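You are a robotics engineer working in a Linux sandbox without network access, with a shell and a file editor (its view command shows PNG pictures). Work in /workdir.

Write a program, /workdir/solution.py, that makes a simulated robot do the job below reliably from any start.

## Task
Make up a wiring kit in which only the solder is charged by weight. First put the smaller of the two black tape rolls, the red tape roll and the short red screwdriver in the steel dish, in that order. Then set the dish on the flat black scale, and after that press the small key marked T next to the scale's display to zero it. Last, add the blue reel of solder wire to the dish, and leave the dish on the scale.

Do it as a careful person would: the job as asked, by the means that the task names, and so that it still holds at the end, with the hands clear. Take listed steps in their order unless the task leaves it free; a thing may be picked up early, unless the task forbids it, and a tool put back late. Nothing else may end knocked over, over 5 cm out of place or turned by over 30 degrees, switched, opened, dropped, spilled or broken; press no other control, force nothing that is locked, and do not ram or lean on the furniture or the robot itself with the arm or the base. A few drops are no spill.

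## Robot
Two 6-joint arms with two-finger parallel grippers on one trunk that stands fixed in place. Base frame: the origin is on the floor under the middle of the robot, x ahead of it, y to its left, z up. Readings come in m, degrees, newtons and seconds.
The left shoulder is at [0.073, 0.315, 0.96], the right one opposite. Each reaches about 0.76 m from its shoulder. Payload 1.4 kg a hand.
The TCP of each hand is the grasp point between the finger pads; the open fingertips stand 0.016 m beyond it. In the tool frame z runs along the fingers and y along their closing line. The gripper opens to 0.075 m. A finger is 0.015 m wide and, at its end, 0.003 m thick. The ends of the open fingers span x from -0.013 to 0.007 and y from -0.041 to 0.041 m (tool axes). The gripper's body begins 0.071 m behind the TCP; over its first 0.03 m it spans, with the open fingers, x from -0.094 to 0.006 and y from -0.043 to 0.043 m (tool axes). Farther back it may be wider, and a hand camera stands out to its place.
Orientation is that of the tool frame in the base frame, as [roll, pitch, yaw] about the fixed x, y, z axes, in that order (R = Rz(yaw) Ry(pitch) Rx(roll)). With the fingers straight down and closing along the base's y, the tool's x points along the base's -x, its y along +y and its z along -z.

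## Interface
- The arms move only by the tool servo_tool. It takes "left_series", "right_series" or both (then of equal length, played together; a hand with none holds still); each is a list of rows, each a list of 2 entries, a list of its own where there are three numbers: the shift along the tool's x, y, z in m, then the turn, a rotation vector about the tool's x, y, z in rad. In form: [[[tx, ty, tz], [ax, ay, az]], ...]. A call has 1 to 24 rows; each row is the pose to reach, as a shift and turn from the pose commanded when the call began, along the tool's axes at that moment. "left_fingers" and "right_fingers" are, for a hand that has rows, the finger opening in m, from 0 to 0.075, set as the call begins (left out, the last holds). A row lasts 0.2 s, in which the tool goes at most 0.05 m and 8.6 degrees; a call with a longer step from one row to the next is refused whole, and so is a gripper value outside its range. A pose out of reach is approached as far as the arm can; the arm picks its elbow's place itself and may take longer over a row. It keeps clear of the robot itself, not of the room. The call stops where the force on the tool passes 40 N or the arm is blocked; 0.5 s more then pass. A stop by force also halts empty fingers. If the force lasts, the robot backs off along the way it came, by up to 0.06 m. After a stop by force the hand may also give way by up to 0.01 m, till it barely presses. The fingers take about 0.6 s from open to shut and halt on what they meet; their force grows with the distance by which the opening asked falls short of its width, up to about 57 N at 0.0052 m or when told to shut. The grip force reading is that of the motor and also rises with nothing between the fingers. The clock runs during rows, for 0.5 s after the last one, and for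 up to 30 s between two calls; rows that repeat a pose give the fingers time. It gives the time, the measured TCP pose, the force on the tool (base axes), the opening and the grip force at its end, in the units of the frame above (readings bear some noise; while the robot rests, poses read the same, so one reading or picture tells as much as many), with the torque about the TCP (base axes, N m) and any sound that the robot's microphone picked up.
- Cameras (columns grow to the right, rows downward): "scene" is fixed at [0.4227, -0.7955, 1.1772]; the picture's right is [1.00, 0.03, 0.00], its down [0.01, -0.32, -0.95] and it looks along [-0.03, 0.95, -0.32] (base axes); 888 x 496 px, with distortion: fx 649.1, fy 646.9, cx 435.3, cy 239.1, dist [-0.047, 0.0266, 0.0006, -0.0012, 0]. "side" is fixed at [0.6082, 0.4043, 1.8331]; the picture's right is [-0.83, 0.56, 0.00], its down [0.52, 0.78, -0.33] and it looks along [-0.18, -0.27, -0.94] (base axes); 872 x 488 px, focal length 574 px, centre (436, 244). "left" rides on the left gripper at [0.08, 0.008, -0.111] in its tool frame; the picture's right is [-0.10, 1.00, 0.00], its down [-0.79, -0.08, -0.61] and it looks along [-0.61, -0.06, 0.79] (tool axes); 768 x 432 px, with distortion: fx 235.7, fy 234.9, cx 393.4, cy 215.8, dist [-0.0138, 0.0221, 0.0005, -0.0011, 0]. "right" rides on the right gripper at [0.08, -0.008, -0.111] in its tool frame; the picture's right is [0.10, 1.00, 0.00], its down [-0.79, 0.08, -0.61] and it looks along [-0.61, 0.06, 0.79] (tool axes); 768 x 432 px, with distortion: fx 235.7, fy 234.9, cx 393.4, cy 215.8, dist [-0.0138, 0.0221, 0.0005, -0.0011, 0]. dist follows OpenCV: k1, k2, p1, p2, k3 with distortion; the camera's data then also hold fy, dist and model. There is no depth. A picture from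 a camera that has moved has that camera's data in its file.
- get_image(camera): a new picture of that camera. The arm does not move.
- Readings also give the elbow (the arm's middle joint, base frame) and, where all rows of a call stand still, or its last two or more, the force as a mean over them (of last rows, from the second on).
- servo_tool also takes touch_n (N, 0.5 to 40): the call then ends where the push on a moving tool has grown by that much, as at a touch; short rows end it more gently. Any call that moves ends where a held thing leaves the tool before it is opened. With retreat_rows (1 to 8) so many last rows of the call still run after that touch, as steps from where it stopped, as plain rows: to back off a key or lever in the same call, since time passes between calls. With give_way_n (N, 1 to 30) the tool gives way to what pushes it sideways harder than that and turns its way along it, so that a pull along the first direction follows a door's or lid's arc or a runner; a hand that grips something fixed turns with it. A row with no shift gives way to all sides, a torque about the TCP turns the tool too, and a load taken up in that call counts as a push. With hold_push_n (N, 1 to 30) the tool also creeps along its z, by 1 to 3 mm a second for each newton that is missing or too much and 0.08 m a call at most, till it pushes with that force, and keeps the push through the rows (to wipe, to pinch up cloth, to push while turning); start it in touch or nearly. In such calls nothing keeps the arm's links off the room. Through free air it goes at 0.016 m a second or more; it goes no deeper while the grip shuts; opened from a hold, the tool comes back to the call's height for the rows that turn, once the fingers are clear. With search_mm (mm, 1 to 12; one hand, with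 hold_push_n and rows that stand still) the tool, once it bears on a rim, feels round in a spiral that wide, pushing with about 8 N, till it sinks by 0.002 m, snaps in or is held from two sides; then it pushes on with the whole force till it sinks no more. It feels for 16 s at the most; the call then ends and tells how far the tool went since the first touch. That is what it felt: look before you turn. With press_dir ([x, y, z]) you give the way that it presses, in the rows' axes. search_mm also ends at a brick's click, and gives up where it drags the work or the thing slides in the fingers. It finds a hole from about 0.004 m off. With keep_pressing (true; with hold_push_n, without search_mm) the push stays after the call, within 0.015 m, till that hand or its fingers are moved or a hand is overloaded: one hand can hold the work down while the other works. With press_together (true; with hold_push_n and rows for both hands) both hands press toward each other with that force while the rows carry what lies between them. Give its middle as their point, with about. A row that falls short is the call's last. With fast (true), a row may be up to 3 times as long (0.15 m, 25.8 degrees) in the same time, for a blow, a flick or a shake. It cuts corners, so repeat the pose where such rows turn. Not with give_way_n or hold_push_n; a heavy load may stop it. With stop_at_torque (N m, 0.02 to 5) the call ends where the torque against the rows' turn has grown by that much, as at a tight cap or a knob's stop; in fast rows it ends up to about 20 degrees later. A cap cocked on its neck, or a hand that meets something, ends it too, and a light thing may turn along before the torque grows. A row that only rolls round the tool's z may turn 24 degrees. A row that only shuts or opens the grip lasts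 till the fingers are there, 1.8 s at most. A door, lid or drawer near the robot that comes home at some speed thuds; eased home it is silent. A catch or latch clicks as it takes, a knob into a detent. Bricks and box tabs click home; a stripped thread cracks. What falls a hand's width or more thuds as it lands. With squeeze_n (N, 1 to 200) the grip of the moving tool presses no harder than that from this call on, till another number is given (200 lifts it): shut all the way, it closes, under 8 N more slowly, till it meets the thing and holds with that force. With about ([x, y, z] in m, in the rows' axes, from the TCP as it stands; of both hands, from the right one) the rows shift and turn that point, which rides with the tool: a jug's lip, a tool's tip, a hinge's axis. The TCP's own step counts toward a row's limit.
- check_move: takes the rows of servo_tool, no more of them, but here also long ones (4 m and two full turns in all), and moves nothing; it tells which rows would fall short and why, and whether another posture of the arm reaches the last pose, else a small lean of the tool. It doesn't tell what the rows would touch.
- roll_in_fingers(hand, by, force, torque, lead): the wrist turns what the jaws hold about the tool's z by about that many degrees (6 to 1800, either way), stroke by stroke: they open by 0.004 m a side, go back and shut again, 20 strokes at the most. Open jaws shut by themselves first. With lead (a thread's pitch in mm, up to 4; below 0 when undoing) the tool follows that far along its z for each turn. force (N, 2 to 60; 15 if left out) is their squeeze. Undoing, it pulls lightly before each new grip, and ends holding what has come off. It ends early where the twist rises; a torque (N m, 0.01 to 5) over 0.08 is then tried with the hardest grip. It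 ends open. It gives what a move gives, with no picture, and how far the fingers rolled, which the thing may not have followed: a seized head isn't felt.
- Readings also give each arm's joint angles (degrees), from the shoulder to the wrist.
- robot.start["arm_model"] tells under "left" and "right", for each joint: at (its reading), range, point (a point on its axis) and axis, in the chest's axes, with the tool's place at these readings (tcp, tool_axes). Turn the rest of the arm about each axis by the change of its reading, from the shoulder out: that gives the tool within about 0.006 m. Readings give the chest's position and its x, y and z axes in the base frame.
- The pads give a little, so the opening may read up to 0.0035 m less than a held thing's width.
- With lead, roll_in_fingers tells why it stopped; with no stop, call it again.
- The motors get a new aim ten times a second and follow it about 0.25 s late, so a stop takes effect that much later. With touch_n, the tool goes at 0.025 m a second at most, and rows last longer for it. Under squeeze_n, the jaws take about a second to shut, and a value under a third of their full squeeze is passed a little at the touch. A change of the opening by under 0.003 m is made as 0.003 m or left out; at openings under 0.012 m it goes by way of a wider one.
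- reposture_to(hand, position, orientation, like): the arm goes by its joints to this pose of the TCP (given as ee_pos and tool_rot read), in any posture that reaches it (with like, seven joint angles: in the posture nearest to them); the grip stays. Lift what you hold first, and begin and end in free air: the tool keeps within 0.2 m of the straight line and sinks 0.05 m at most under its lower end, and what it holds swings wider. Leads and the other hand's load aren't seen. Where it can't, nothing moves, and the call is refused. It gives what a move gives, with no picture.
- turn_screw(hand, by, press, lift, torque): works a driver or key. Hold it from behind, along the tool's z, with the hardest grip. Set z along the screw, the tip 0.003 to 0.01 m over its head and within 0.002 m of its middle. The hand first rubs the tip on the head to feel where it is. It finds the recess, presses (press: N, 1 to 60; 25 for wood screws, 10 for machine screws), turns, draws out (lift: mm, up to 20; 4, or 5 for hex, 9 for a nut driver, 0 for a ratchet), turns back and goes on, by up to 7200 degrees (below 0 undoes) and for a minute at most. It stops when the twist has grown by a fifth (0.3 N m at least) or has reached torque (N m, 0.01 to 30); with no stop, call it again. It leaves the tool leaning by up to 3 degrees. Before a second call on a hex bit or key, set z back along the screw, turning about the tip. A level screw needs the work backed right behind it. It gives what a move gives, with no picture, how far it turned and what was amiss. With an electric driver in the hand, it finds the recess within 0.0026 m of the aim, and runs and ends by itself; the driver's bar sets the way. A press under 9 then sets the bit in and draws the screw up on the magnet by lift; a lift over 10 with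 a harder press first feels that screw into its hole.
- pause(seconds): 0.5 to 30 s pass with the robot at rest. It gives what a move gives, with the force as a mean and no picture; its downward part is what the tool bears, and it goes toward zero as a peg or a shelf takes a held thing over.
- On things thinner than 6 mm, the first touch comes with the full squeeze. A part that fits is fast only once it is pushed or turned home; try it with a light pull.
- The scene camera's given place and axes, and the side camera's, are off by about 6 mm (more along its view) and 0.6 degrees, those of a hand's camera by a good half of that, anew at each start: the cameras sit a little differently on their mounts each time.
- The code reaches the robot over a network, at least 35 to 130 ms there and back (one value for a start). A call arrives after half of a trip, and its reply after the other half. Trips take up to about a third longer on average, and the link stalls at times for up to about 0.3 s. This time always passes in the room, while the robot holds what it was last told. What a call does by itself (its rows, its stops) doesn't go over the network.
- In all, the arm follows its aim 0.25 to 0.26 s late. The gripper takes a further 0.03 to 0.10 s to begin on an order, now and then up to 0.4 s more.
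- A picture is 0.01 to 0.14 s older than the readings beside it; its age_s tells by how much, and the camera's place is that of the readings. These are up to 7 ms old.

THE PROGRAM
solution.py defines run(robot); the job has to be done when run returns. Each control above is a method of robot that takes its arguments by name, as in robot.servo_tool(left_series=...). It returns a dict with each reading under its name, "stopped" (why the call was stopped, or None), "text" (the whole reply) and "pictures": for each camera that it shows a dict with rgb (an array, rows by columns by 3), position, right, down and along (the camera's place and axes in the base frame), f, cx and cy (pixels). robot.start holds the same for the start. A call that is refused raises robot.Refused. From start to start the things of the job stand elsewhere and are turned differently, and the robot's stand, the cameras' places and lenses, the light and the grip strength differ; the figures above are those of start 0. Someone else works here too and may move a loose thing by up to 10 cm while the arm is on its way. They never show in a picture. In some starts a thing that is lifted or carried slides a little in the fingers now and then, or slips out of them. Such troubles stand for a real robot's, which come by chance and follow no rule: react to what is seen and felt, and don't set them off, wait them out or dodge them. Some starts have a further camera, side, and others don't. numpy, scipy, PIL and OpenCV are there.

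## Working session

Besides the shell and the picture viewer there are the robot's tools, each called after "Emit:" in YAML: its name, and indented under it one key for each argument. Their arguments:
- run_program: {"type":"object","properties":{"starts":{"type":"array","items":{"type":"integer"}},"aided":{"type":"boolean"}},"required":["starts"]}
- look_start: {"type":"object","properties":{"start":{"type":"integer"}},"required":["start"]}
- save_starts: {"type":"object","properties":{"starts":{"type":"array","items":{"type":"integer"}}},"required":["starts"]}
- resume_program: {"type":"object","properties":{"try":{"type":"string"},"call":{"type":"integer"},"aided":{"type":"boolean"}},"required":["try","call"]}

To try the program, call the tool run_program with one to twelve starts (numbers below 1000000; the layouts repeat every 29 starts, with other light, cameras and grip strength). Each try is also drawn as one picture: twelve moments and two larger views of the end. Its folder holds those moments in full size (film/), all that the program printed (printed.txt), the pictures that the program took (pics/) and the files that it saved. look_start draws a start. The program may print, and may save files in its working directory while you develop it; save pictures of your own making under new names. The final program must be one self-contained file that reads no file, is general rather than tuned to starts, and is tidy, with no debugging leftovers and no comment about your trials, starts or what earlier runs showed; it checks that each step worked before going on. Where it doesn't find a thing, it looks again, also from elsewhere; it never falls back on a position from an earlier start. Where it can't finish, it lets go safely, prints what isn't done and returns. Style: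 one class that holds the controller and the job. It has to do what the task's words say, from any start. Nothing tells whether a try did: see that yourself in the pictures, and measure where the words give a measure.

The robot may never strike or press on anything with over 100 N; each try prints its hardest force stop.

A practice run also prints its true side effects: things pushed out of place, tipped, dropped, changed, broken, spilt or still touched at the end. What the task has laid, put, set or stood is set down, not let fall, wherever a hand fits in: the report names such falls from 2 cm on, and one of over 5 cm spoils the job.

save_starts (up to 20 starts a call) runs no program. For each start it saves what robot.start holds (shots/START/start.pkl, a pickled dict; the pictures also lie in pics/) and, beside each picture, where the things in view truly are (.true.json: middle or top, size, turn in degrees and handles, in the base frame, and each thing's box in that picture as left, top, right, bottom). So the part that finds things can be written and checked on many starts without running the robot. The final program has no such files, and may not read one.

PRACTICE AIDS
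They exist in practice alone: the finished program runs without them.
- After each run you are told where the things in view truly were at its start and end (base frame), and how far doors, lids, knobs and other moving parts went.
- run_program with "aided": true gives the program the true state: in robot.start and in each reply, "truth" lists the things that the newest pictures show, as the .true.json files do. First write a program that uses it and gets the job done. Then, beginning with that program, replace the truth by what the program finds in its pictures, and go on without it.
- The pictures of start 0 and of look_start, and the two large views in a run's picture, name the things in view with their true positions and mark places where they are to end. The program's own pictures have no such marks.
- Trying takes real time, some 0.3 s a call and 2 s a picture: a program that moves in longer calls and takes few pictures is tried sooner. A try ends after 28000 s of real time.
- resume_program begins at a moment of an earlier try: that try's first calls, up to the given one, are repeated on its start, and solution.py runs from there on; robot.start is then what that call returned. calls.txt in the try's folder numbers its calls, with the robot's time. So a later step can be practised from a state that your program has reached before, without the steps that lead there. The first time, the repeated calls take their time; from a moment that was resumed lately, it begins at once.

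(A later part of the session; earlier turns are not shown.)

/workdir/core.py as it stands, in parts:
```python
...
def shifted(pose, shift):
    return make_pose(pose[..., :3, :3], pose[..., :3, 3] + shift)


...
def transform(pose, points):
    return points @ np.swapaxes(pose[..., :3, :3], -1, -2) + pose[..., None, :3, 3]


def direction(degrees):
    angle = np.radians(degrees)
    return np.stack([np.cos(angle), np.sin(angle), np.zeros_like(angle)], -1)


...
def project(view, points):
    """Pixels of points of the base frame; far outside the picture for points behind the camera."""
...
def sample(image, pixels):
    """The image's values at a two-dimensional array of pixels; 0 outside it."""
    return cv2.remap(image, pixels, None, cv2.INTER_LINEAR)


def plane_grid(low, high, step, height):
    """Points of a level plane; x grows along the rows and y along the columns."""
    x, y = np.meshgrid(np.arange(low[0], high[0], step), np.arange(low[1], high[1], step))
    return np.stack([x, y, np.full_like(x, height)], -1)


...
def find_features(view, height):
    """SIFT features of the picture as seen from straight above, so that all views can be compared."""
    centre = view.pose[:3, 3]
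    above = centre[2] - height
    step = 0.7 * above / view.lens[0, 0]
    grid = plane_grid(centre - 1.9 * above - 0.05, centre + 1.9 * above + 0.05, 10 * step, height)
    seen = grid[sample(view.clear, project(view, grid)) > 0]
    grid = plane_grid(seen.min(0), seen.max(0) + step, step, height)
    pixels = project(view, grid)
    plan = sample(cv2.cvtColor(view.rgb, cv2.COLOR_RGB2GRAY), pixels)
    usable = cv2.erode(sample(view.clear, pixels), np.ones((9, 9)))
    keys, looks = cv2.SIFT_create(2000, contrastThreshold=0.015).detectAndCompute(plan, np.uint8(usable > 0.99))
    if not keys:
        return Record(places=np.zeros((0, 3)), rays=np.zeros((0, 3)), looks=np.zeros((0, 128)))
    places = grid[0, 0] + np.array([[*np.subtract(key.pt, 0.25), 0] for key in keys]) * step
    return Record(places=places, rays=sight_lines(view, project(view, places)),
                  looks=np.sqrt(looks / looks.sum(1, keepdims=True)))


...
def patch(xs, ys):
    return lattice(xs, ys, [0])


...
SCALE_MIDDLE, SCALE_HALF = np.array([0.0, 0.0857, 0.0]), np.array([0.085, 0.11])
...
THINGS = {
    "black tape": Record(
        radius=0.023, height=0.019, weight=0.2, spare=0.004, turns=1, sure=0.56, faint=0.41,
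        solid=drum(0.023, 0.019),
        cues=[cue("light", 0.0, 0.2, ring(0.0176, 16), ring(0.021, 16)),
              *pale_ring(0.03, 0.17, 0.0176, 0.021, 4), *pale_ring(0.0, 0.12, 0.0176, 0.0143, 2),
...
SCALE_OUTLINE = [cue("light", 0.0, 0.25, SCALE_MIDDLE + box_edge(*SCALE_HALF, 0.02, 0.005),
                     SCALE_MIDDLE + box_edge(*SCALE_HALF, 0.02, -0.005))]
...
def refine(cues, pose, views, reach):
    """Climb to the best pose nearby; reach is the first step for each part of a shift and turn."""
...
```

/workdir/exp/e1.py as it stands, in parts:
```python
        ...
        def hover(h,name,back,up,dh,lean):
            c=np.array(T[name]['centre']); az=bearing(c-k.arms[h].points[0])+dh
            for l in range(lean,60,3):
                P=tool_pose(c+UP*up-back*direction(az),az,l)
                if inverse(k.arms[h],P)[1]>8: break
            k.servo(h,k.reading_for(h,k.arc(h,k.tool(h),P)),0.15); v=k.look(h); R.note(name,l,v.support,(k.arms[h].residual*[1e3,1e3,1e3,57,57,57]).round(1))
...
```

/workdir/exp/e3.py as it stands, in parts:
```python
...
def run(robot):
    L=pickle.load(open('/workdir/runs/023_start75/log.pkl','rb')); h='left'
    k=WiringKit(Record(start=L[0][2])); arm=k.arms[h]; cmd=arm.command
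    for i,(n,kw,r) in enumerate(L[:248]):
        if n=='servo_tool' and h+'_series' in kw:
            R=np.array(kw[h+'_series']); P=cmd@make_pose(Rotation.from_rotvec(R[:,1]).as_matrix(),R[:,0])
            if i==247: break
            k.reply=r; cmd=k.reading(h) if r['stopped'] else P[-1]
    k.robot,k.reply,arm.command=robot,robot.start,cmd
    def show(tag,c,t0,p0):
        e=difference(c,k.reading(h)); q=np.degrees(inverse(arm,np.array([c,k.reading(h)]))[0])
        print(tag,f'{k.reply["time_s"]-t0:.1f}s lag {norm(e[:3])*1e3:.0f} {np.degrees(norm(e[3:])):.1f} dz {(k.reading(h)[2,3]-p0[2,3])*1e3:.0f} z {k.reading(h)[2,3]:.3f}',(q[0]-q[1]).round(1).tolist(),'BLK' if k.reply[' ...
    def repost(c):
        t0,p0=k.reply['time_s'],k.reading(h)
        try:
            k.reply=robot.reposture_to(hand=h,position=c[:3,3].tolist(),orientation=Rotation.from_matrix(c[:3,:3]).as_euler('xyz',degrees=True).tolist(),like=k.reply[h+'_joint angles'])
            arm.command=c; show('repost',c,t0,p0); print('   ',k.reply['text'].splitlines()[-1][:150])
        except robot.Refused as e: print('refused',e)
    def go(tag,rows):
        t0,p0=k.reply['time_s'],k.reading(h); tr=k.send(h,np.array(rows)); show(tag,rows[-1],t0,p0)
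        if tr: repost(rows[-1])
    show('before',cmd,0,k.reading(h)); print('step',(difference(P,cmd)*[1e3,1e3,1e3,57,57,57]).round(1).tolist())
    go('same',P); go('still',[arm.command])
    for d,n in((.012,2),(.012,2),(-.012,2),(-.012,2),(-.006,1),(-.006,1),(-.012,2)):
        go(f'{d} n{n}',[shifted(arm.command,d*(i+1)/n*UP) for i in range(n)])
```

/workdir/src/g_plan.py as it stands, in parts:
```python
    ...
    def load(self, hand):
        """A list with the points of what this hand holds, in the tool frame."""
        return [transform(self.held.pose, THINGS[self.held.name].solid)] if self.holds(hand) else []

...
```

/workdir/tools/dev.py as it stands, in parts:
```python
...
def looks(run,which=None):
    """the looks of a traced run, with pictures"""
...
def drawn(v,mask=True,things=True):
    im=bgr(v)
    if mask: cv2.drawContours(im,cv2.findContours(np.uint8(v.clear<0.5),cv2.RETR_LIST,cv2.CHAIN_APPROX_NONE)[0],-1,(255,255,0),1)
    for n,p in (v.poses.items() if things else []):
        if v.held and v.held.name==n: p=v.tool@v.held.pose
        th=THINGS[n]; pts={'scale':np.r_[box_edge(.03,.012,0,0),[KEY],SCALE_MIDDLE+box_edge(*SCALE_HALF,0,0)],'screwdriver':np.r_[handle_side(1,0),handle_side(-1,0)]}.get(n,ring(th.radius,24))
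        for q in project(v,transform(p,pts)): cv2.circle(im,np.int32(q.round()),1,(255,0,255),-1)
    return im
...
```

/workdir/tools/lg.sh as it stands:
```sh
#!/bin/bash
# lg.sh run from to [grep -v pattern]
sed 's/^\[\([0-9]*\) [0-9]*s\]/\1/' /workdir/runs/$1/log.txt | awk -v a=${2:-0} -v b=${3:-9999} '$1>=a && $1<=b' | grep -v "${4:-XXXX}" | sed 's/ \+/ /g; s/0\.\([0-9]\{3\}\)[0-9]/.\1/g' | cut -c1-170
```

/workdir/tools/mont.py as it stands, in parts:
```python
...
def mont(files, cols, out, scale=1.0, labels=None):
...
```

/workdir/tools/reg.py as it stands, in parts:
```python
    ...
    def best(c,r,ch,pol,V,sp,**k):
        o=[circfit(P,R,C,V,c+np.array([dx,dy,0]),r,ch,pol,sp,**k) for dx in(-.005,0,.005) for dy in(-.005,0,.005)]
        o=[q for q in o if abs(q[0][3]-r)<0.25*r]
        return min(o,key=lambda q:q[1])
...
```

```bash
cd /workdir; cat > tools/enddisp.py <<'EOF'
import sys; sys.path[:0]=['/workdir/tools']
from dev import *
ims=[];names=[]
for run in sorted(sum((glob.glob(f'/workdir/runs/{a}*') for a in sys.argv[1:]),[])):
    n=len(pickle.load(open(run+'/looks.pkl','rb'))); best=None
    for v in looks(run,[n-2,n-1]):
        pose,score=refine(THINGS["scale"].cues,v.poses['scale'],[v],[0.002,0.002,0,0,0,0.03])
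        if best is None or score>best[0]: best=(score,pose,v)
    _,pose,v=best; g=plane_grid((-0.04,-0.02),(0.07,0.02),0.0005,0)
    im=sample(v.rgb,project(v,transform(pose,g)))[::-1,:,::-1].astype(float); ims.append(np.uint8(np.clip(im*220/np.percentile(im,95),0,255))); names.append(run.split('start')[1])
mont(ims,6,'/workdir/view/a.png',1,names)
EOF
python3 tools/enddisp.py 032 031_start10; for s in 108 109; do grep -B3 "confirm dish -> False" runs/032_start$s/log.txt | grep -v settle | sed 's/ \+/ /g' | cut -c1-140; done; bash tools/lg.sh 032_start112 0 999 | awk '/>zero/{f=1} f' | head -16
```

```text
200 >zero_scale 
200 plan_press -> right (.498,-.250,.793 h75 lean8 tilt16) 
200 >approach scale right (.498,-.250,.793 h75 lean8 tilt16) 0
201 travel right (.485,-.246,.838 h75 lean8 tilt16) -> n=1 off=[-5.7 -0.8 1.1]
202 fingers right 0 -> gap 0.0 44.5
202 settle right (.485,-.246,.838 h75 lean8 tilt16) .003 -> [ 2.6 0.4 -2.3] n=0 lag=[ 2.3 0.3 -2.4] F=[-1.5, 0.6, 1.6]
203 look right -> #16 q3=102 res=[ 1.3 -1.1 0.3 -0. -0.1 -0.1]
203 refine scale [.449,-.239,.775 y-14 t0,0] 0.72 shift [ 0.3 -3.1 0. ]
203 confirm scale -> True 
207 settle right (.490,-.250,.825 h75 lean8 tilt16) .002 .020 -> [-1.1 -0.1 0.9] n=4 lag=[-1.5 1.4 -0.2] F=[3.4, 0.9, 1.1]
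209 settle right (.495,-.251,.809 h75 lean8 tilt16) .002 .020 -> [ 0.8 -1. -0. ] n=2 lag=[ 0.5 -0.4 -4.1] F=[-2.6, -0.5, 1.8]
211 settle right (.498,-.252,.797 h75 lean8 tilt16) -> [-0. -0.2 1. ] n=2 lag=[ 2.5 0.6 -2.3] F=[-6.6, -0.4, 1.4]
211 lower right (.498,-.252,.797 h75 lean8 tilt16) .020 -> -.001 
213 settle right (.498,-.252,.785 h75 lean8 tilt16) -> [-6.8 -0.9 -6.9] n=2 lag=[-10.9 -0.1 -18.1] F=[-0.5, -1.3, 6.9]
215 settle right (.498,-.252,.785 h75 lean8 tilt16) -> [-6.6 0.1 -5.6] n=2 lag=[-24.2 -0.3 -30. ] F=[-1.6, -0.9, 9.7]
217 fingers right .075 -> gap .074 0.1
```

View /workdir/view/a.png

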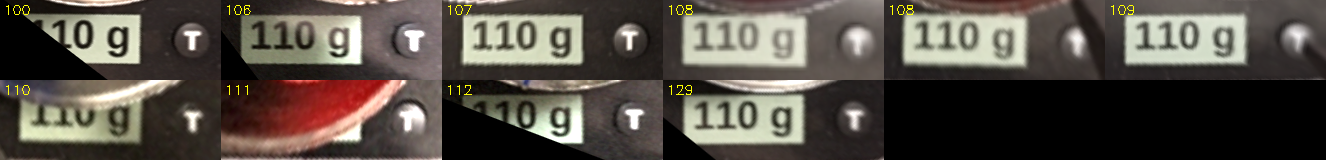

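```bash
cd /workdir; for r in runs/02[2-9]* runs/03[12]*; do [ -f $r/log.txt ] && sed 's/ \+/ /g' $r/log.txt | awk -v r=$(basename $r) '/ look /{l=$0; sub(/.*look /,"",l)} / refine /{s=$0; sub(/.*refine /,"",s); sub(/\[[^]]*\]/,"",s)} /confirm .* -> False/{print r, s, l}' | head -3; done | cut -c1-150
```

```text
022_start74 ?  0.13 shift [0. 0. 0.] left -> #13 s2 q3=50 res=[-3.3 0.1 -3.3 0. 0.2 0. ]
022_start79 red tape  0.41 shift [-0.4 -7.7 0. ] left -> #4 s4 q3=48 res=[-0.6 -1.3 -0.8 -0. 0. -0.1]
022_start79 dish  0.64 shift [ 5.2 -5.8 0. ] left -> #12 s2 q3=102 res=[-1. 1.2 -2.9 0.1 0.2 0.1]
022_start79 dish  0.63 shift [ 4.7 -5.3 0. ] left -> #15 s0 q3=102 res=[-0.6 -0. -1.1 0. 0.1 -0. ]
022_start80 dish  0.53 shift [0.9 6.1 0. ] right -> #12 s0 q3=56 res=[ 0. 0. 0. 0. -0. -0.]
022_start85 dish  0.41 shift [ 2.1 -2. 0. ] left -> #12 s0 q3=159 res=[0. 0. 0. 0. 0. 0.]
022_start85 dish  0.43 shift [ 2.2 -3.2 0. ] left -> #15 s0 q3=158 res=[0. 0. 0. 0. 0. 0.]
023_start81 reel  0.14 shift [-5.7 2.9 0. ] right -> #18 s6 q3=88 res=[-1.3 -0.6 -1.5 -0.1 0.1 0. ]
023_start87 reel  0.16 shift [5.3 0.2 0. ] right -> #28 s18 q3=66 res=[-1.6 -2.6 0.1 -0.2 0. -0. ]
026_start104 dish  0.31 shift [-3. -5.4 0. ] right -> #15 s0 q3=56 res=[0. 0. 0. 0. 0. 0.]
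026_start104 dish  0.43 shift [ 0.4 -3.5 0. ] right -> #18 s1 q3=61 res=[ 0.6 -0.8 -0.7 -0.1 -0. -0. ]
026_start104 scale  0.84 shift [-3.4 7.7 0. ] right -> #25 s4 q3=115 res=[-2.8 7.2 -1.5 0.4 0.1 -0.1]
026_start91 dish  0.47 shift [-1.4 -4. 0. ] right -> #19 s5 q3=80 res=[-0.7 1.6 -0.8 0. 0.1 0.2]
026_start92 dish  0.60 shift [ 6.6 -1.6 0. ] right -> #19 s15 q3=117 res=[-0.3 -0.7 0.2 -0. -0. -0. ]
026_start92 dish  0.62 shift [ 6.1 -0.8 0. ] right -> #22 s18 q3=117 res=[-0.9 -2.7 0.3 -0.2 -0. -0.1]
029_start94 ?  0.33 shift [-2.1 4.7 0. ] right -> #13 s0 q3=132 res=[0. 0. 0. 0. 0. 0.]
029_start94 ?  0.33 shift [-4.2 1.9 0. ] right -> #16 s0 q3=142 res=[-0. -0. -0. -0. 0. -0.]
029_start96 dish  0.45 shift [3. 3.8 0. ] right -> #12 s0 q3=63 res=[0. 0. 0. 0. 0. 0.]
029_start96 dish  0.45 shift [1.3 4.5 0. ] right -> #15 s0 q3=61 res=[0. 0. 0. 0. 0. 0.]
029_start96 ?  0.29 shift [-0.7 -3.1 0. ] right -> #16 s0 q3=135 res=[-0. -0. -0. -0. 0. 0.]
029_start97 dish  0.40 shift [-2.3 -2.6 0. ] left -> #12 s0 q3=144 res=[0. 0. 0. 0. 0. 0.]
029_start97 dish  0.39 shift [-3.8 -2.3 0. ] left -> #15 s0 q3=144 res=[0. 0. 0. 0. 0. 0.]
031_start100 ?  0.32 shift [2.3 1.3 0. ] left -> #13 q3=53 res=[-1.3 0.1 -0.4 0. 0.1 -0. ]
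031_start100 ?  0.29 shift [ 0.1 -7. 0. ] left -> #18 q3=54 res=[ 0.6 -1.7 1.4 -0.2 -0. 0.1]
031_start100 ?  0.27 shift [2.4 0.3 0. ] left -> #25 q3=50 res=[-0.6 -0.7 0.4 -0. 0. -0. ]
031_start108 dish  0.47 shift [ 3.2 -5.7 0. ] right -> #12 q3=60 res=[-0. -0. -0. 0. 0. -0.]
031_start108 dish  0.43 shift [5.5 1.5 0. ] right -> #18 q3=56 res=[0. 0. 0. 0. 0. 0.]
031_start108 dish  0.44 shift [ 0.7 -0.1 0. ] right -> #24 q3=56 res=[-0. -0. -0. 0. 0. -0.]
031_start129 ?  0.23 shift [-1.4 2. 0. ] left -> #13 q3=56 res=[-0. -0. -0. 0. 0. -0.]
031_start129 ?  0.14 shift [-2.3 1.1 0. ] left -> #18 q3=54 res=[-3.8 1.6 -1.2 0.1 0.2 -0.2]
031_start129 ?  0.26 shift [-0.9 3.8 0. ] left -> #23 q3=57 res=[-0. 0. -0. 0. 0. -0.]
032_start108 dish  0.55 shift [ 2.3 -6.6 0. ] right -> #12 q3=62 res=[ 1. 1.5 -0.4 0.1 -0. 0.2]
032_start108 outline  0.32 shift [-0.5 1.5 0. ] right -> #16 q3=127 res=[-0.1 0. -0.1 -0. 0. 0. ]
032_start109 dish  0.44 shift [0.6 0. 0. ] right -> #12 q3=60 res=[-0.1 -0.1 0.1 -0. 0. -0. ]
032_start109 dish  0.42 shift [-0.3 -1.1 0. ] right -> #15 q3=61 res=[0. 0. 0. 0. 0. 0.]
032_start129 outline  0.29 shift [6.2 3.5 0. ] left -> #13 q3=52 res=[-0. -0. -0. 0. 0. -0.]
032_start129 outline  0.31 shift [5.8 5. 0. ] left -> #17 q3=51 res=[-0. 0. -0. 0. 0. 0.]
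```

```bash
cd /workdir; cat > /tmp/q.py <<'EOF'
import sys; sys.path[:0]=['/workdir/tools']
from dev import *
out=[]
for run in sorted(glob.glob('/workdir/runs/02[2-9]*')+glob.glob('/workdir/runs/03[12]*')):
    if not os.path.exists(run+'/looks.pkl'): continue
    Ls=pickle.load(open(run+'/looks.pkl','rb'))
    idx=[i for i,l in enumerate(Ls) if l['held'] and l['held'].name=='dish'][:1]
    for v in looks(run,idx):
        v.run=run.split('/')[-1]; v.score=refine(SCALE_OUTLINE,v.poses['scale'],[v],[.003,.003,0,0,0,0])[1]; v.channels={'light':v.channels['light']}; out.append(v)
out.sort(key=lambda v:v.score); pickle.dump(out,open('/tmp/hover.pkl','wb'))
print([(v.run[-3:],round(v.score,2)) for v in out])
mont([drawn(v) for v in out[:12]],3,'/workdir/view/a.png',0.56,[f'{v.run} {v.score:.2f}' for v in out[:12]])
EOF
python3 /tmp/q.py
```

```text
[('t74', np.float64(0.13)), ('t75', np.float64(0.13)), ('129', np.float64(0.23)), ('t96', np.float64(0.29)), ('129', np.float64(0.29)), ('108', np.float64(0.3)), ('108', np.float64(0.32)), ('100', np.float64(0.32)), ('t94', np.float64(0.33)), ('t91', np.float64(0.37)), ('t87', np.float64(0.38)), ('t98', np.float64(0.4)), ('t88', np.float64(0.4)), ('t86', np.float64(0.41)), ('t80', np.float64(0.41)), ('109', np.float64(0.43)), ('t76', np.float64(0.44)), ('t92', np.float64(0.48)), ('t75', np.float64(0.48)), ('t71', np.float64(0.48)), ('t95', np.float64(0.49)), ('107', np.float64(0.5)), ('t80', np.float64(0.5)), ('111', np.float64(0.53)), ('t79', np.float64(0.53)), ('104', np.float64(0.58)), ('106', np.float64(0.58)), ('t78', np.float64(0.59)), ('112', np.float64(0.61)), ('t82', np.float64(0.61)), ('110', np.float64(0.65)), ('t86', np.float64(0.7)), ('t89', np.float64(0.71)), ('t81', np.float64(0.81)), ('t93', np.float64(0.81)), ('t85',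 np.float64(0.84)), ('t97', np.float64(0.85))]
```

View /workdir/view/a.png

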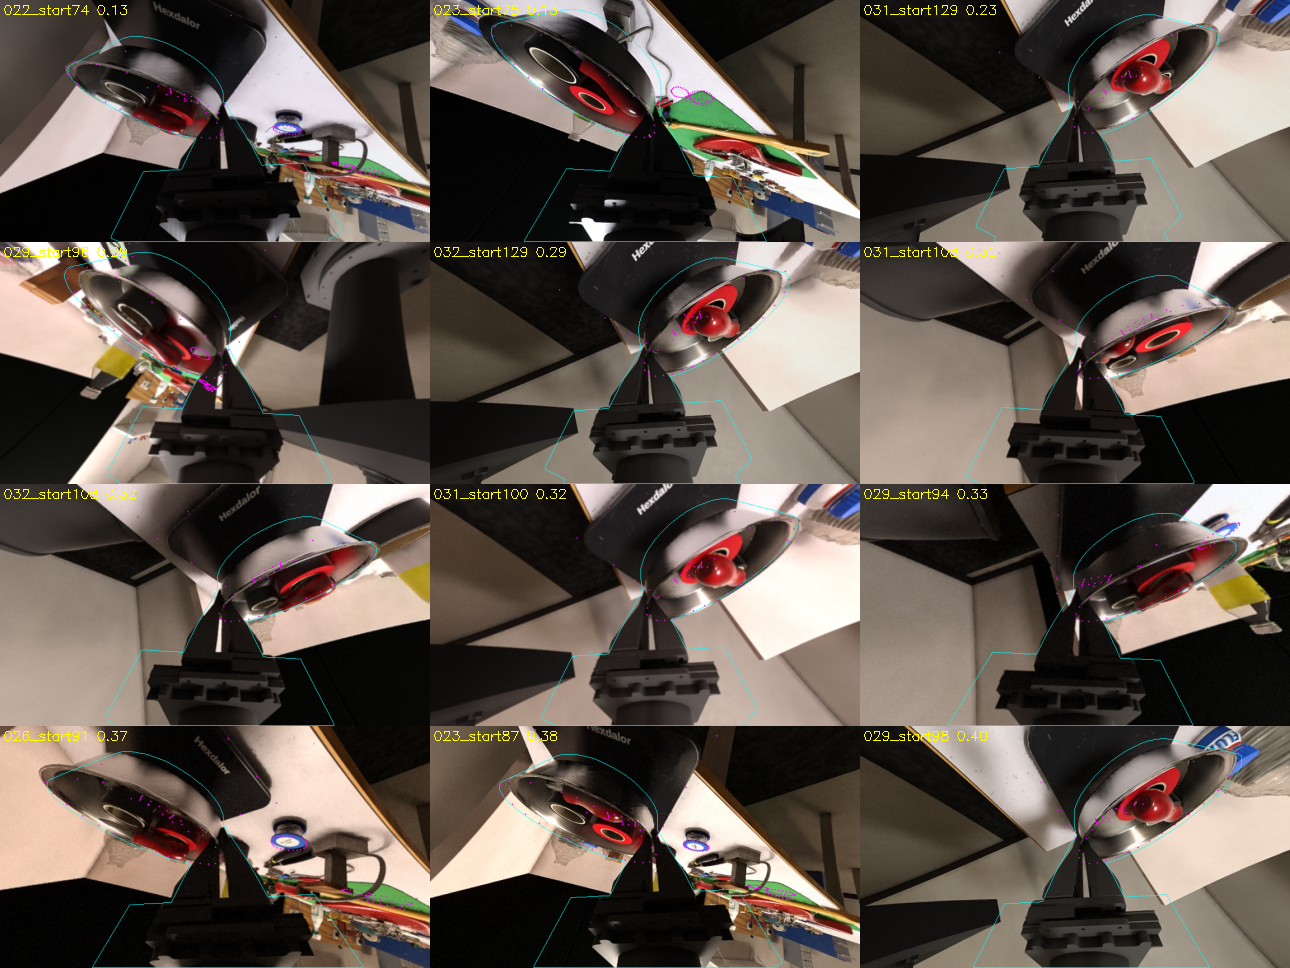

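```bash
cd /workdir; cat > /tmp/q.py <<'EOF'
import sys; sys.path[:0]=['/workdir/tools']
from dev import *
np.set_printoptions(precision=2)
V=[v for v in pickle.load(open('/tmp/hover.pkl','rb')) if v.run!='023_start75']
def edge(g,n=21):
    a=np.linspace(-1,1,n); hx,hy=SCALE_HALF
    return SCALE_MIDDLE+np.r_[patch(a*(hx-.012),[-hy-g,hy+g]),patch([-hx-g,hx+g],a*(hy-.012))]
def feats(v,pose,gi,go,th):
    px=project(v,transform(pose,np.stack([edge(-gi),edge(go)])))
    L=sample(v.channels['light'],px); ok=(sample(v.clear,px)>.99)
    both=ok.all(0)
    return ((L[1]-L[0])[both]>th).mean() if both.any() else 0,(L[0][ok[0]]<0.6).mean() if ok[0].any() else 0,both.sum()
rnd=np.random.default_rng(0)
for gi,go,th in((.008,.008,.1),(.01,.012,.1),(.012,.016,.1),(.012,.016,.06)):
    T=np.array([feats(v,v.poses['scale'],gi,go,th) for v in V])
    print(gi,go,th,'\n contrast',np.sort(T[:,0])[:12],'\n dark',np.sort(T[:,1])[:12],'n',np.sort(T[:,2])[:6])
    for d in(.02,.035,.06,.1):
        F=np.array([feats(v,shifted(v.poses['scale'],d*direction(a)),gi,go,th) for v in V for a in np.arange(0,360,30.)])
        print('   d',d,*[f'c>{c},k>{k}: {((F[:,0]>c)&(F[:,1]>k)).mean():.2f} (true {((T[:,0]>c)&(T[:,1]>k)).mean():.2f})' for c,k in((.3,.8),(.4,.85),(.5,.9))])
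for d in(.02,.035,.06,.1):
    print('old',d,np.mean([refine(SCALE_OUTLINE,shifted(v.poses['scale'],d*direction(a)),[v],[.003,.003,0,0,0,0])[1]>.35 for v in V[::2] for a in np.arange(0,360,60.)]))
EOF
python3 /tmp/q.py
```

```text
0.008 0.008 0.1 
 contrast [0.24 0.35 0.4  0.41 0.41 0.45 0.56 0.56 0.58 0.59 0.64 0.65] 
 dark [0.48 0.6  0.75 0.8  0.8  0.83 0.85 0.85 0.86 0.88 0.9  0.91] n [16. 16. 17. 17. 18. 18.]
   d 0.02 c>0.3,k>0.8: 0.20 (true 0.86) c>0.4,k>0.85: 0.13 (true 0.75) c>0.5,k>0.9: 0.09 (true 0.61)
   d 0.035 c>0.3,k>0.8: 0.17 (true 0.86) c>0.4,k>0.85: 0.09 (true 0.75) c>0.5,k>0.9: 0.06 (true 0.61)
   d 0.06 c>0.3,k>0.8: 0.11 (true 0.86) c>0.4,k>0.85: 0.05 (true 0.75) c>0.5,k>0.9: 0.02 (true 0.61)
   d 0.1 c>0.3,k>0.8: 0.06 (true 0.86) c>0.4,k>0.85: 0.03 (true 0.75) c>0.5,k>0.9: 0.01 (true 0.61)
0.01 0.012 0.1 
 contrast [0.13 0.28 0.3  0.35 0.39 0.41 0.47 0.5  0.57 0.6  0.64 0.64] 
 dark [0.54 0.68 0.75 0.77 0.8  0.82 0.85 0.86 0.88 0.91 0.95 0.95] n [15. 15. 16. 17. 17. 17.]
   d 0.02 c>0.3,k>0.8: 0.30 (true 0.78) c>0.4,k>0.85: 0.18 (true 0.72) c>0.5,k>0.9: 0.13 (true 0.61)
   d 0.035 c>0.3,k>0.8: 0.20 (true 0.78) c>0.4,k>0.85: 0.12 (true 0.72) c>0.5,k>0.9: 0.09 (true 0.61)
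   d 0.06 c>0.3,k>0.8: 0.14 (true 0.78) c>0.4,k>0.85: 0.09 (true 0.72) c>0.5,k>0.9: 0.05 (true 0.61)
   d 0.1 c>0.3,k>0.8: 0.09 (true 0.78) c>0.4,k>0.85: 0.05 (true 0.72) c>0.5,k>0.9: 0.02 (true 0.61)
0.012 0.016 0.1 
 contrast [0.07 0.13 0.24 0.3  0.33 0.41 0.43 0.46 0.52 0.57 0.58 0.63] 
 dark [0.57 0.65 0.68 0.68 0.76 0.77 0.8  0.85 0.85 0.88 0.89 0.89] n [14. 15. 15. 15. 15. 16.]
   d 0.02 c>0.3,k>0.8: 0.36 (true 0.72) c>0.4,k>0.85: 0.27 (true 0.64) c>0.5,k>0.9: 0.19 (true 0.53)
   d 0.035 c>0.3,k>0.8: 0.25 (true 0.72) c>0.4,k>0.85: 0.17 (true 0.64) c>0.5,k>0.9: 0.10 (true 0.53)
   d 0.06 c>0.3,k>0.8: 0.19 (true 0.72) c>0.4,k>0.85: 0.12 (true 0.64) c>0.5,k>0.9: 0.06 (true 0.53)
   d 0.1 c>0.3,k>0.8: 0.11 (true 0.72) c>0.4,k>0.85: 0.07 (true 0.64) c>0.5,k>0.9: 0.03 (true 0.53)
0.012 0.016 0.06 
 contrast [0.07 0.13 0.24 0.3  0.33 0.41 0.5  0.52 0.56 0.57 0.58 0.63] 
 dark [0.57 0.65 0.68 0.68 0.76 0.77 0.8  0.85 0.85 0.88 0.89 0.89] n [14. 15. 15. 15. 15. 16.]
   d 0.02 c>0.3,k>0.8: 0.38 (true 0.72) c>0.4,k>0.85: 0.29 (true 0.64) c>0.5,k>0.9: 0.20 (true 0.53)
   d 0.035 c>0.3,k>0.8: 0.31 (true 0.72) c>0.4,k>0.85: 0.22 (true 0.64) c>0.5,k>0.9: 0.12 (true 0.53)
   d 0.06 c>0.3,k>0.8: 0.24 (true 0.72) c>0.4,k>0.85: 0.16 (true 0.64) c>0.5,k>0.9: 0.09 (true 0.53)
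   d 0.1 c>0.3,k>0.8: 0.17 (true 0.72) c>0.4,k>0.85: 0.11 (true 0.64) c>0.5,k>0.9: 0.05 (true 0.53)
old 0.02 0.3888888888888889
old 0.035 0.21296296296296297
old 0.06 0.1111111111111111
old 0.1 0.10185185185185185
```

```bash
cd /workdir && cp -r src /tmp/src_bak10 && ls src exp tools && wc -l src/*.py && cat src/0_head.py src/a_geometry.py
```

```text
exp:
e1.py
e2.py
e3.py
e4.py

src:
0_head.py
a_geometry.py
b_camera.py
c_things.py
f_motion.py
g_plan.py
h_job.py

tools:
__pycache__
ba.py
cache.py
calls.py
crop.py
crops.py
dev.py
disp.py
dry.py
dry.sh
ed.py
enddisp.py
fr.py
geo.py
hmap.py
hook.py
insp.py
jolt.py
kin.py
lg.sh
lk.py
lows.sh
marks.py
mont.py
moved.py
mv.py
path.py
plans.py
raw.py
reel.py
reg.py
rel.py
restock.py
sd.py
seat.py
seat2.py
slide.py
slips.py
sum.py
summ.py
tips.py
tracer.py
   59 src/0_head.py
  145 src/a_geometry.py
  143 src/b_camera.py
  252 src/c_things.py
  244 src/f_motion.py
  179 src/g_plan.py
  296 src/h_job.py
 1318 total
"""Make up a wiring kit: fill the dish, set it on the scale, zero the scale, add the solder.

Both hands picture the bench first. From these pictures the program finds the things of the job, maps the rest and
learns how far the soft arms stand from their readings. It looks again before every grasp, release and key press,
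and checks the result afterwards. Lengths are in metres, poses are 4 x 4 matrices in the base frame.
"""
from functools import partial
from types import SimpleNamespace as Record

import cv2
import numpy as np
from numpy.linalg import norm
from scipy import ndimage, sparse
from scipy.spatial import KDTree
from scipy.spatial.distance import cdist
from scipy.spatial.transform import Rotation

UP = np.array([0.0, 0.0, 1.0])

# The arms.
HANDS = ("left", "right")
JOINTS = [0, 1, 3, 4, 5, 6]                     # the readings' third angle belongs to no joint
STRAIGHT_ELBOW = np.radians(28)                 # the least bend that is used
STIFFNESS = np.array([80, 80, 80, 10, 10, 10])  # of the joints, in N m per radian

# The gripper, in the tool frame.
OPEN, NARROW, EMPTY = 0.075, 0.03, 0.0015       # gaps: the widest, one to pass the dish's rim, one that holds nothing
FINGER = [(0.016, -0.004, 0.003), (-0.004, -0.02, 0.008), (-0.035, -0.046, 0.017), (-0.047, -0.085, 0.02),
          (-0.066, -0.094, 0.024)]              # sections from the tip on: z, the slanted side's x, thickness
FINGER_END, FINGER_BACK = 0.016, 0.006          # z of the tip; x of the straight side, which faces the camera
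FINGERTIPS = np.array([[FINGER_BACK, -0.039, FINGER_END], [FINGER_BACK, 0.039, FINGER_END]])
PAD = np.array([-0.002, 0.0, 0.009])            # the point between the pads that is set on a thing's axis
PINCH = np.array([-0.005, 0.0, 0.0])            # the middle of what the pads cover of the dish's wall

# Expected spreads: joint offsets, joint sag, shift and turn of the camera on its mount; one pose; one ray.
ERROR_SPREAD = np.r_[np.radians([2.5] * 6 + [8] * 6), [0.004] * 3, np.radians([0.4] * 3)]
POSE_SPREAD = np.r_[[0.001] * 3, np.radians([0.15] * 3)]
RAY_NOISE = 0.0017

# Poses of the tools above all clutter: x, y, z, heading, lean, tilt.
PARKED = {"left": (0.24, 0.47, 1.0, 30, 0, 0), "right": (0.24, -0.47, 1.0, -30, 0, 0)}
SURVEY = {"left": [(0.38, 0.44, 0.97, 0, 3, 0), (0.49, 0.40, 0.99, -65, 2, -20), (0.40, 0.30, 0.97, -75, 0, -6),
                   (0.45, 0.30, 0.97, -5, 10, 0), (0.57, 0.30, 1.01, -75, 0, -30), (0.55, 0.27, 1.01, 70, 0, 28),
                   (0.41, 0.22, 0.97, 50, 0, 8), (0.42, 0.12, 0.98, -10, 14, -10), (0.44, 0.04, 0.98, -50, 26, 0),
                   (0.36, 0.06, 0.97, -90, 5, -4)],
          "right": [(0.38, -0.36, 0.98, 15, 2, 0), (0.42, -0.28, 0.99, 70, 0, 12), (0.44, -0.22, 0.98, 0, 10, -6),
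                    (0.40, -0.20, 0.97, -55, 0, -6), (0.50, -0.10, 1.01, -45, 8, -26), (0.52, -0.12, 1.01, 85, 10, 26),
                    (0.40, -0.04, 0.97, 10, 14, -8), (0.42, 0.06, 0.98, 50, 32, 0), (0.36, 0.0, 0.97, 100, 8, 12)]}

# The way of working.
WORKSPACE = ((0.26, -0.48), (0.86, 0.56))       # corners of the area that is searched and mapped
BENCH_GUESS = 0.76                              # its height, until the survey has measured it
HOVER = 0.045                                   # above its goal, where a hand takes a last look
GENTLE, FIRM = 0.012, 0.02                      # how far the command may lead a tool that bears on something
WAYPOINTS = 21
GRIP_FORCE, KEY_FORCE = 25, 8                   # the least that a sound grip and a press read, in newtons
SIGHTS, MISHAPS = 5, 15                         # limits: looks at one place, mishaps in the whole job


# ---------------------------------------------------------------- geometry

def unit(v):
    return v / np.maximum(norm(v, axis=-1, keepdims=True), 1e-12)


def skew(v):
    return np.cross(np.eye(3), v[..., None, :])


def make_pose(rotation, position):
    """4 x 4 poses from rotation matrices and positions; both may be stacks."""
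    position = np.asarray(position, float)
    pose = np.zeros(np.broadcast_shapes(rotation.shape[:-2], position.shape[:-1]) + (4, 4))
    pose[..., :3, :3], pose[..., :3, 3], pose[..., 3, 3] = rotation, position, 1
    return pose


def tool_pose(position, heading, lean=0, tilt=0):
    """Fingers down, their tips leaning out along the heading and tilted across it (degrees)."""
    angles = np.stack(np.broadcast_arrays(heading, -np.asarray(tilt), 180 - np.asarray(lean)), -1)
    rotation = Rotation.from_euler("ZXY", angles.reshape(-1, 3), degrees=True).as_matrix()
    return make_pose(rotation.reshape(angles.shape + (3,)), position)


def level_pose(position, turn=0):
    return tool_pose(position, turn, lean=180)


def shifted(pose, shift):
    return make_pose(pose[..., :3, :3], pose[..., :3, 3] + shift)


def difference(pose, other):
    """Shift and turn (base axes) that lead from other to pose."""
    turn = pose[..., :3, :3] @ np.swapaxes(other[..., :3, :3], -1, -2)
    turn = Rotation.from_matrix(turn.reshape(-1, 3, 3)).as_rotvec().reshape(turn.shape[:-1])
    return np.concatenate([pose[..., :3, 3] - other[..., :3, 3], turn], -1)


def nudged(pose, step):
    """The pose after a shift and turn as difference() gives them."""
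    turn = Rotation.from_rotvec(step[..., 3:].reshape(-1, 3)).as_matrix()
    turn = turn.reshape(step.shape[:-1] + (3, 3))
    return make_pose(turn @ pose[..., :3, :3], pose[..., :3, 3] + step[..., :3])


def blend(start, end, share):
    return nudged(start, share * difference(end, start))


def transform(pose, points):
    return points @ np.swapaxes(pose[..., :3, :3], -1, -2) + pose[..., None, :3, 3]


def direction(degrees):
    angle = np.radians(degrees)
    return np.stack([np.cos(angle), np.sin(angle), np.zeros_like(angle)], -1)


def bearing(vector):
    return np.degrees(np.arctan2(vector[..., 1], vector[..., 0]))


def wrapped(degrees):
    return (degrees + 180) % 360 - 180


def lattice(*axes):
    """All combinations of the values, one row each."""
    return np.stack(np.meshgrid(*axes, indexing="ij"), -1).reshape(-1, len(axes)).astype(float)


# -------------------------------------------------------------- kinematics

def read_arm(model, chest):
    """The six real joints of an arm as twists in the base frame."""
    points = transform(chest, np.array(model["point"])[JOINTS])
    axes = unit(np.array(model["axis"])[JOINTS] @ chest[:3, :3].T)
    twists = np.zeros((6, 4, 4))
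    twists[:, :3, :3], twists[:, :3, 3] = skew(axes), np.cross(points, axes)
    tool = make_pose(Rotation.from_matrix(np.transpose(model["tool_axes"])).as_matrix(), model["tcp"])
    limits = np.radians(model["range"])[JOINTS]
    limits[2, 0] = STRAIGHT_ELBOW
    return Record(points=points, axes=axes, twists=twists, tool=chest @ tool, limits=limits,
                  zero=np.radians(model["at"])[JOINTS])


def forward(arm, angles):
    """Tool pose, joint axes and joint points at these angles."""
    pose = np.broadcast_to(np.eye(4), angles.shape[:-1] + (4, 4))
    axes, points = [], []
    for joint, twist in enumerate(arm.twists):
        axes.append(pose[..., :3, :3] @ arm.axes[joint])
        points.append(pose[..., :3, :3] @ arm.points[joint] + pose[..., :3, 3])
        turn = (angles[..., joint] - arm.zero[joint])[..., None, None]
        pose = pose @ (np.eye(4) + np.sin(turn) * twist + (1 - np.cos(turn)) * twist @ twist)
    return pose @ arm.tool, np.stack(axes, -2), np.stack(points, -2)


def inverse(arm, poses):
    """Joint angles for the poses, and the degrees left to the nearest limit (below 0: out of reach)."""
    angles = np.zeros(poses.shape[:-2] + (6,)) + np.radians([0, 40, 80, 40, 90, 0])
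    azimuth = bearing(poses[..., :3, 3] - arm.points[0])
    angles[..., 0] = np.radians(azimuth) * arm.axes[0, 2]
    angles[..., 5] = np.radians(wrapped(azimuth + 90 - bearing(poses[..., :3, 1]))) * (arm.axes[5] @ arm.tool[:3, 2])
    for _ in range(12):
        pose, axes, points = forward(arm, angles)
        error = difference(poses, pose) * [1, 1, 1, 0.2, 0.2, 0.2]
        rows = np.concatenate([np.cross(axes, pose[..., None, :3, 3] - points), 0.2 * axes], -1)
        step = np.linalg.solve(rows @ np.swapaxes(rows, -1, -2) + 1e-5 * np.eye(6), rows @ error[..., None])[..., 0]
        step /= np.maximum(1, np.abs(step).max(-1, keepdims=True) / 0.5)
        angles = np.clip(angles + step, *arm.limits.T)
    margin = np.degrees(np.minimum(angles - arm.limits[:, 0], arm.limits[:, 1] - angles).min(-1))
    miss = norm(error, axis=-1)
    return angles, np.where(miss < 0.001, margin, -1000 * miss)


def joint_errors(arm, angles, errors):
    """How far the joints truly stand from their readings: an offset each, and sag under the arm's weight."""
    pose, axes, points = forward(arm, angles)
    forearm = 0.3 * points[..., 2, :] + 0.7 * points[..., 3, :]
    hand = 0.6 * points[..., 5, :] + 0.4 * pose[..., :3, 3]
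    levers = np.stack([forearm] * 3 + [hand] * 3, -2) - points
    return errors[:6] + errors[6:12] * np.cross(axes, levers)[..., 2]


def load_sag(arm, angles, load):
    """How far the joints give under a load that rides with the tool."""
    pose, axes, points = forward(arm, angles)
    levers = (pose @ load.pose)[..., None, :3, 3] - points
    return -load.weight * np.cross(axes, levers)[..., 2] / STIFFNESS


def true_tool(arm, angles, reading, errors):
    """Where the tool truly is when it reads so."""
    actual = forward(arm, angles + joint_errors(arm, angles, errors))[0]
    return actual @ np.linalg.inv(forward(arm, angles)[0]) @ reading


def true_camera(arm, view, errors):
    mount = nudged(view.mount, errors[12:])
    return true_tool(arm, view.angles, view.reading, errors) @ mount
```

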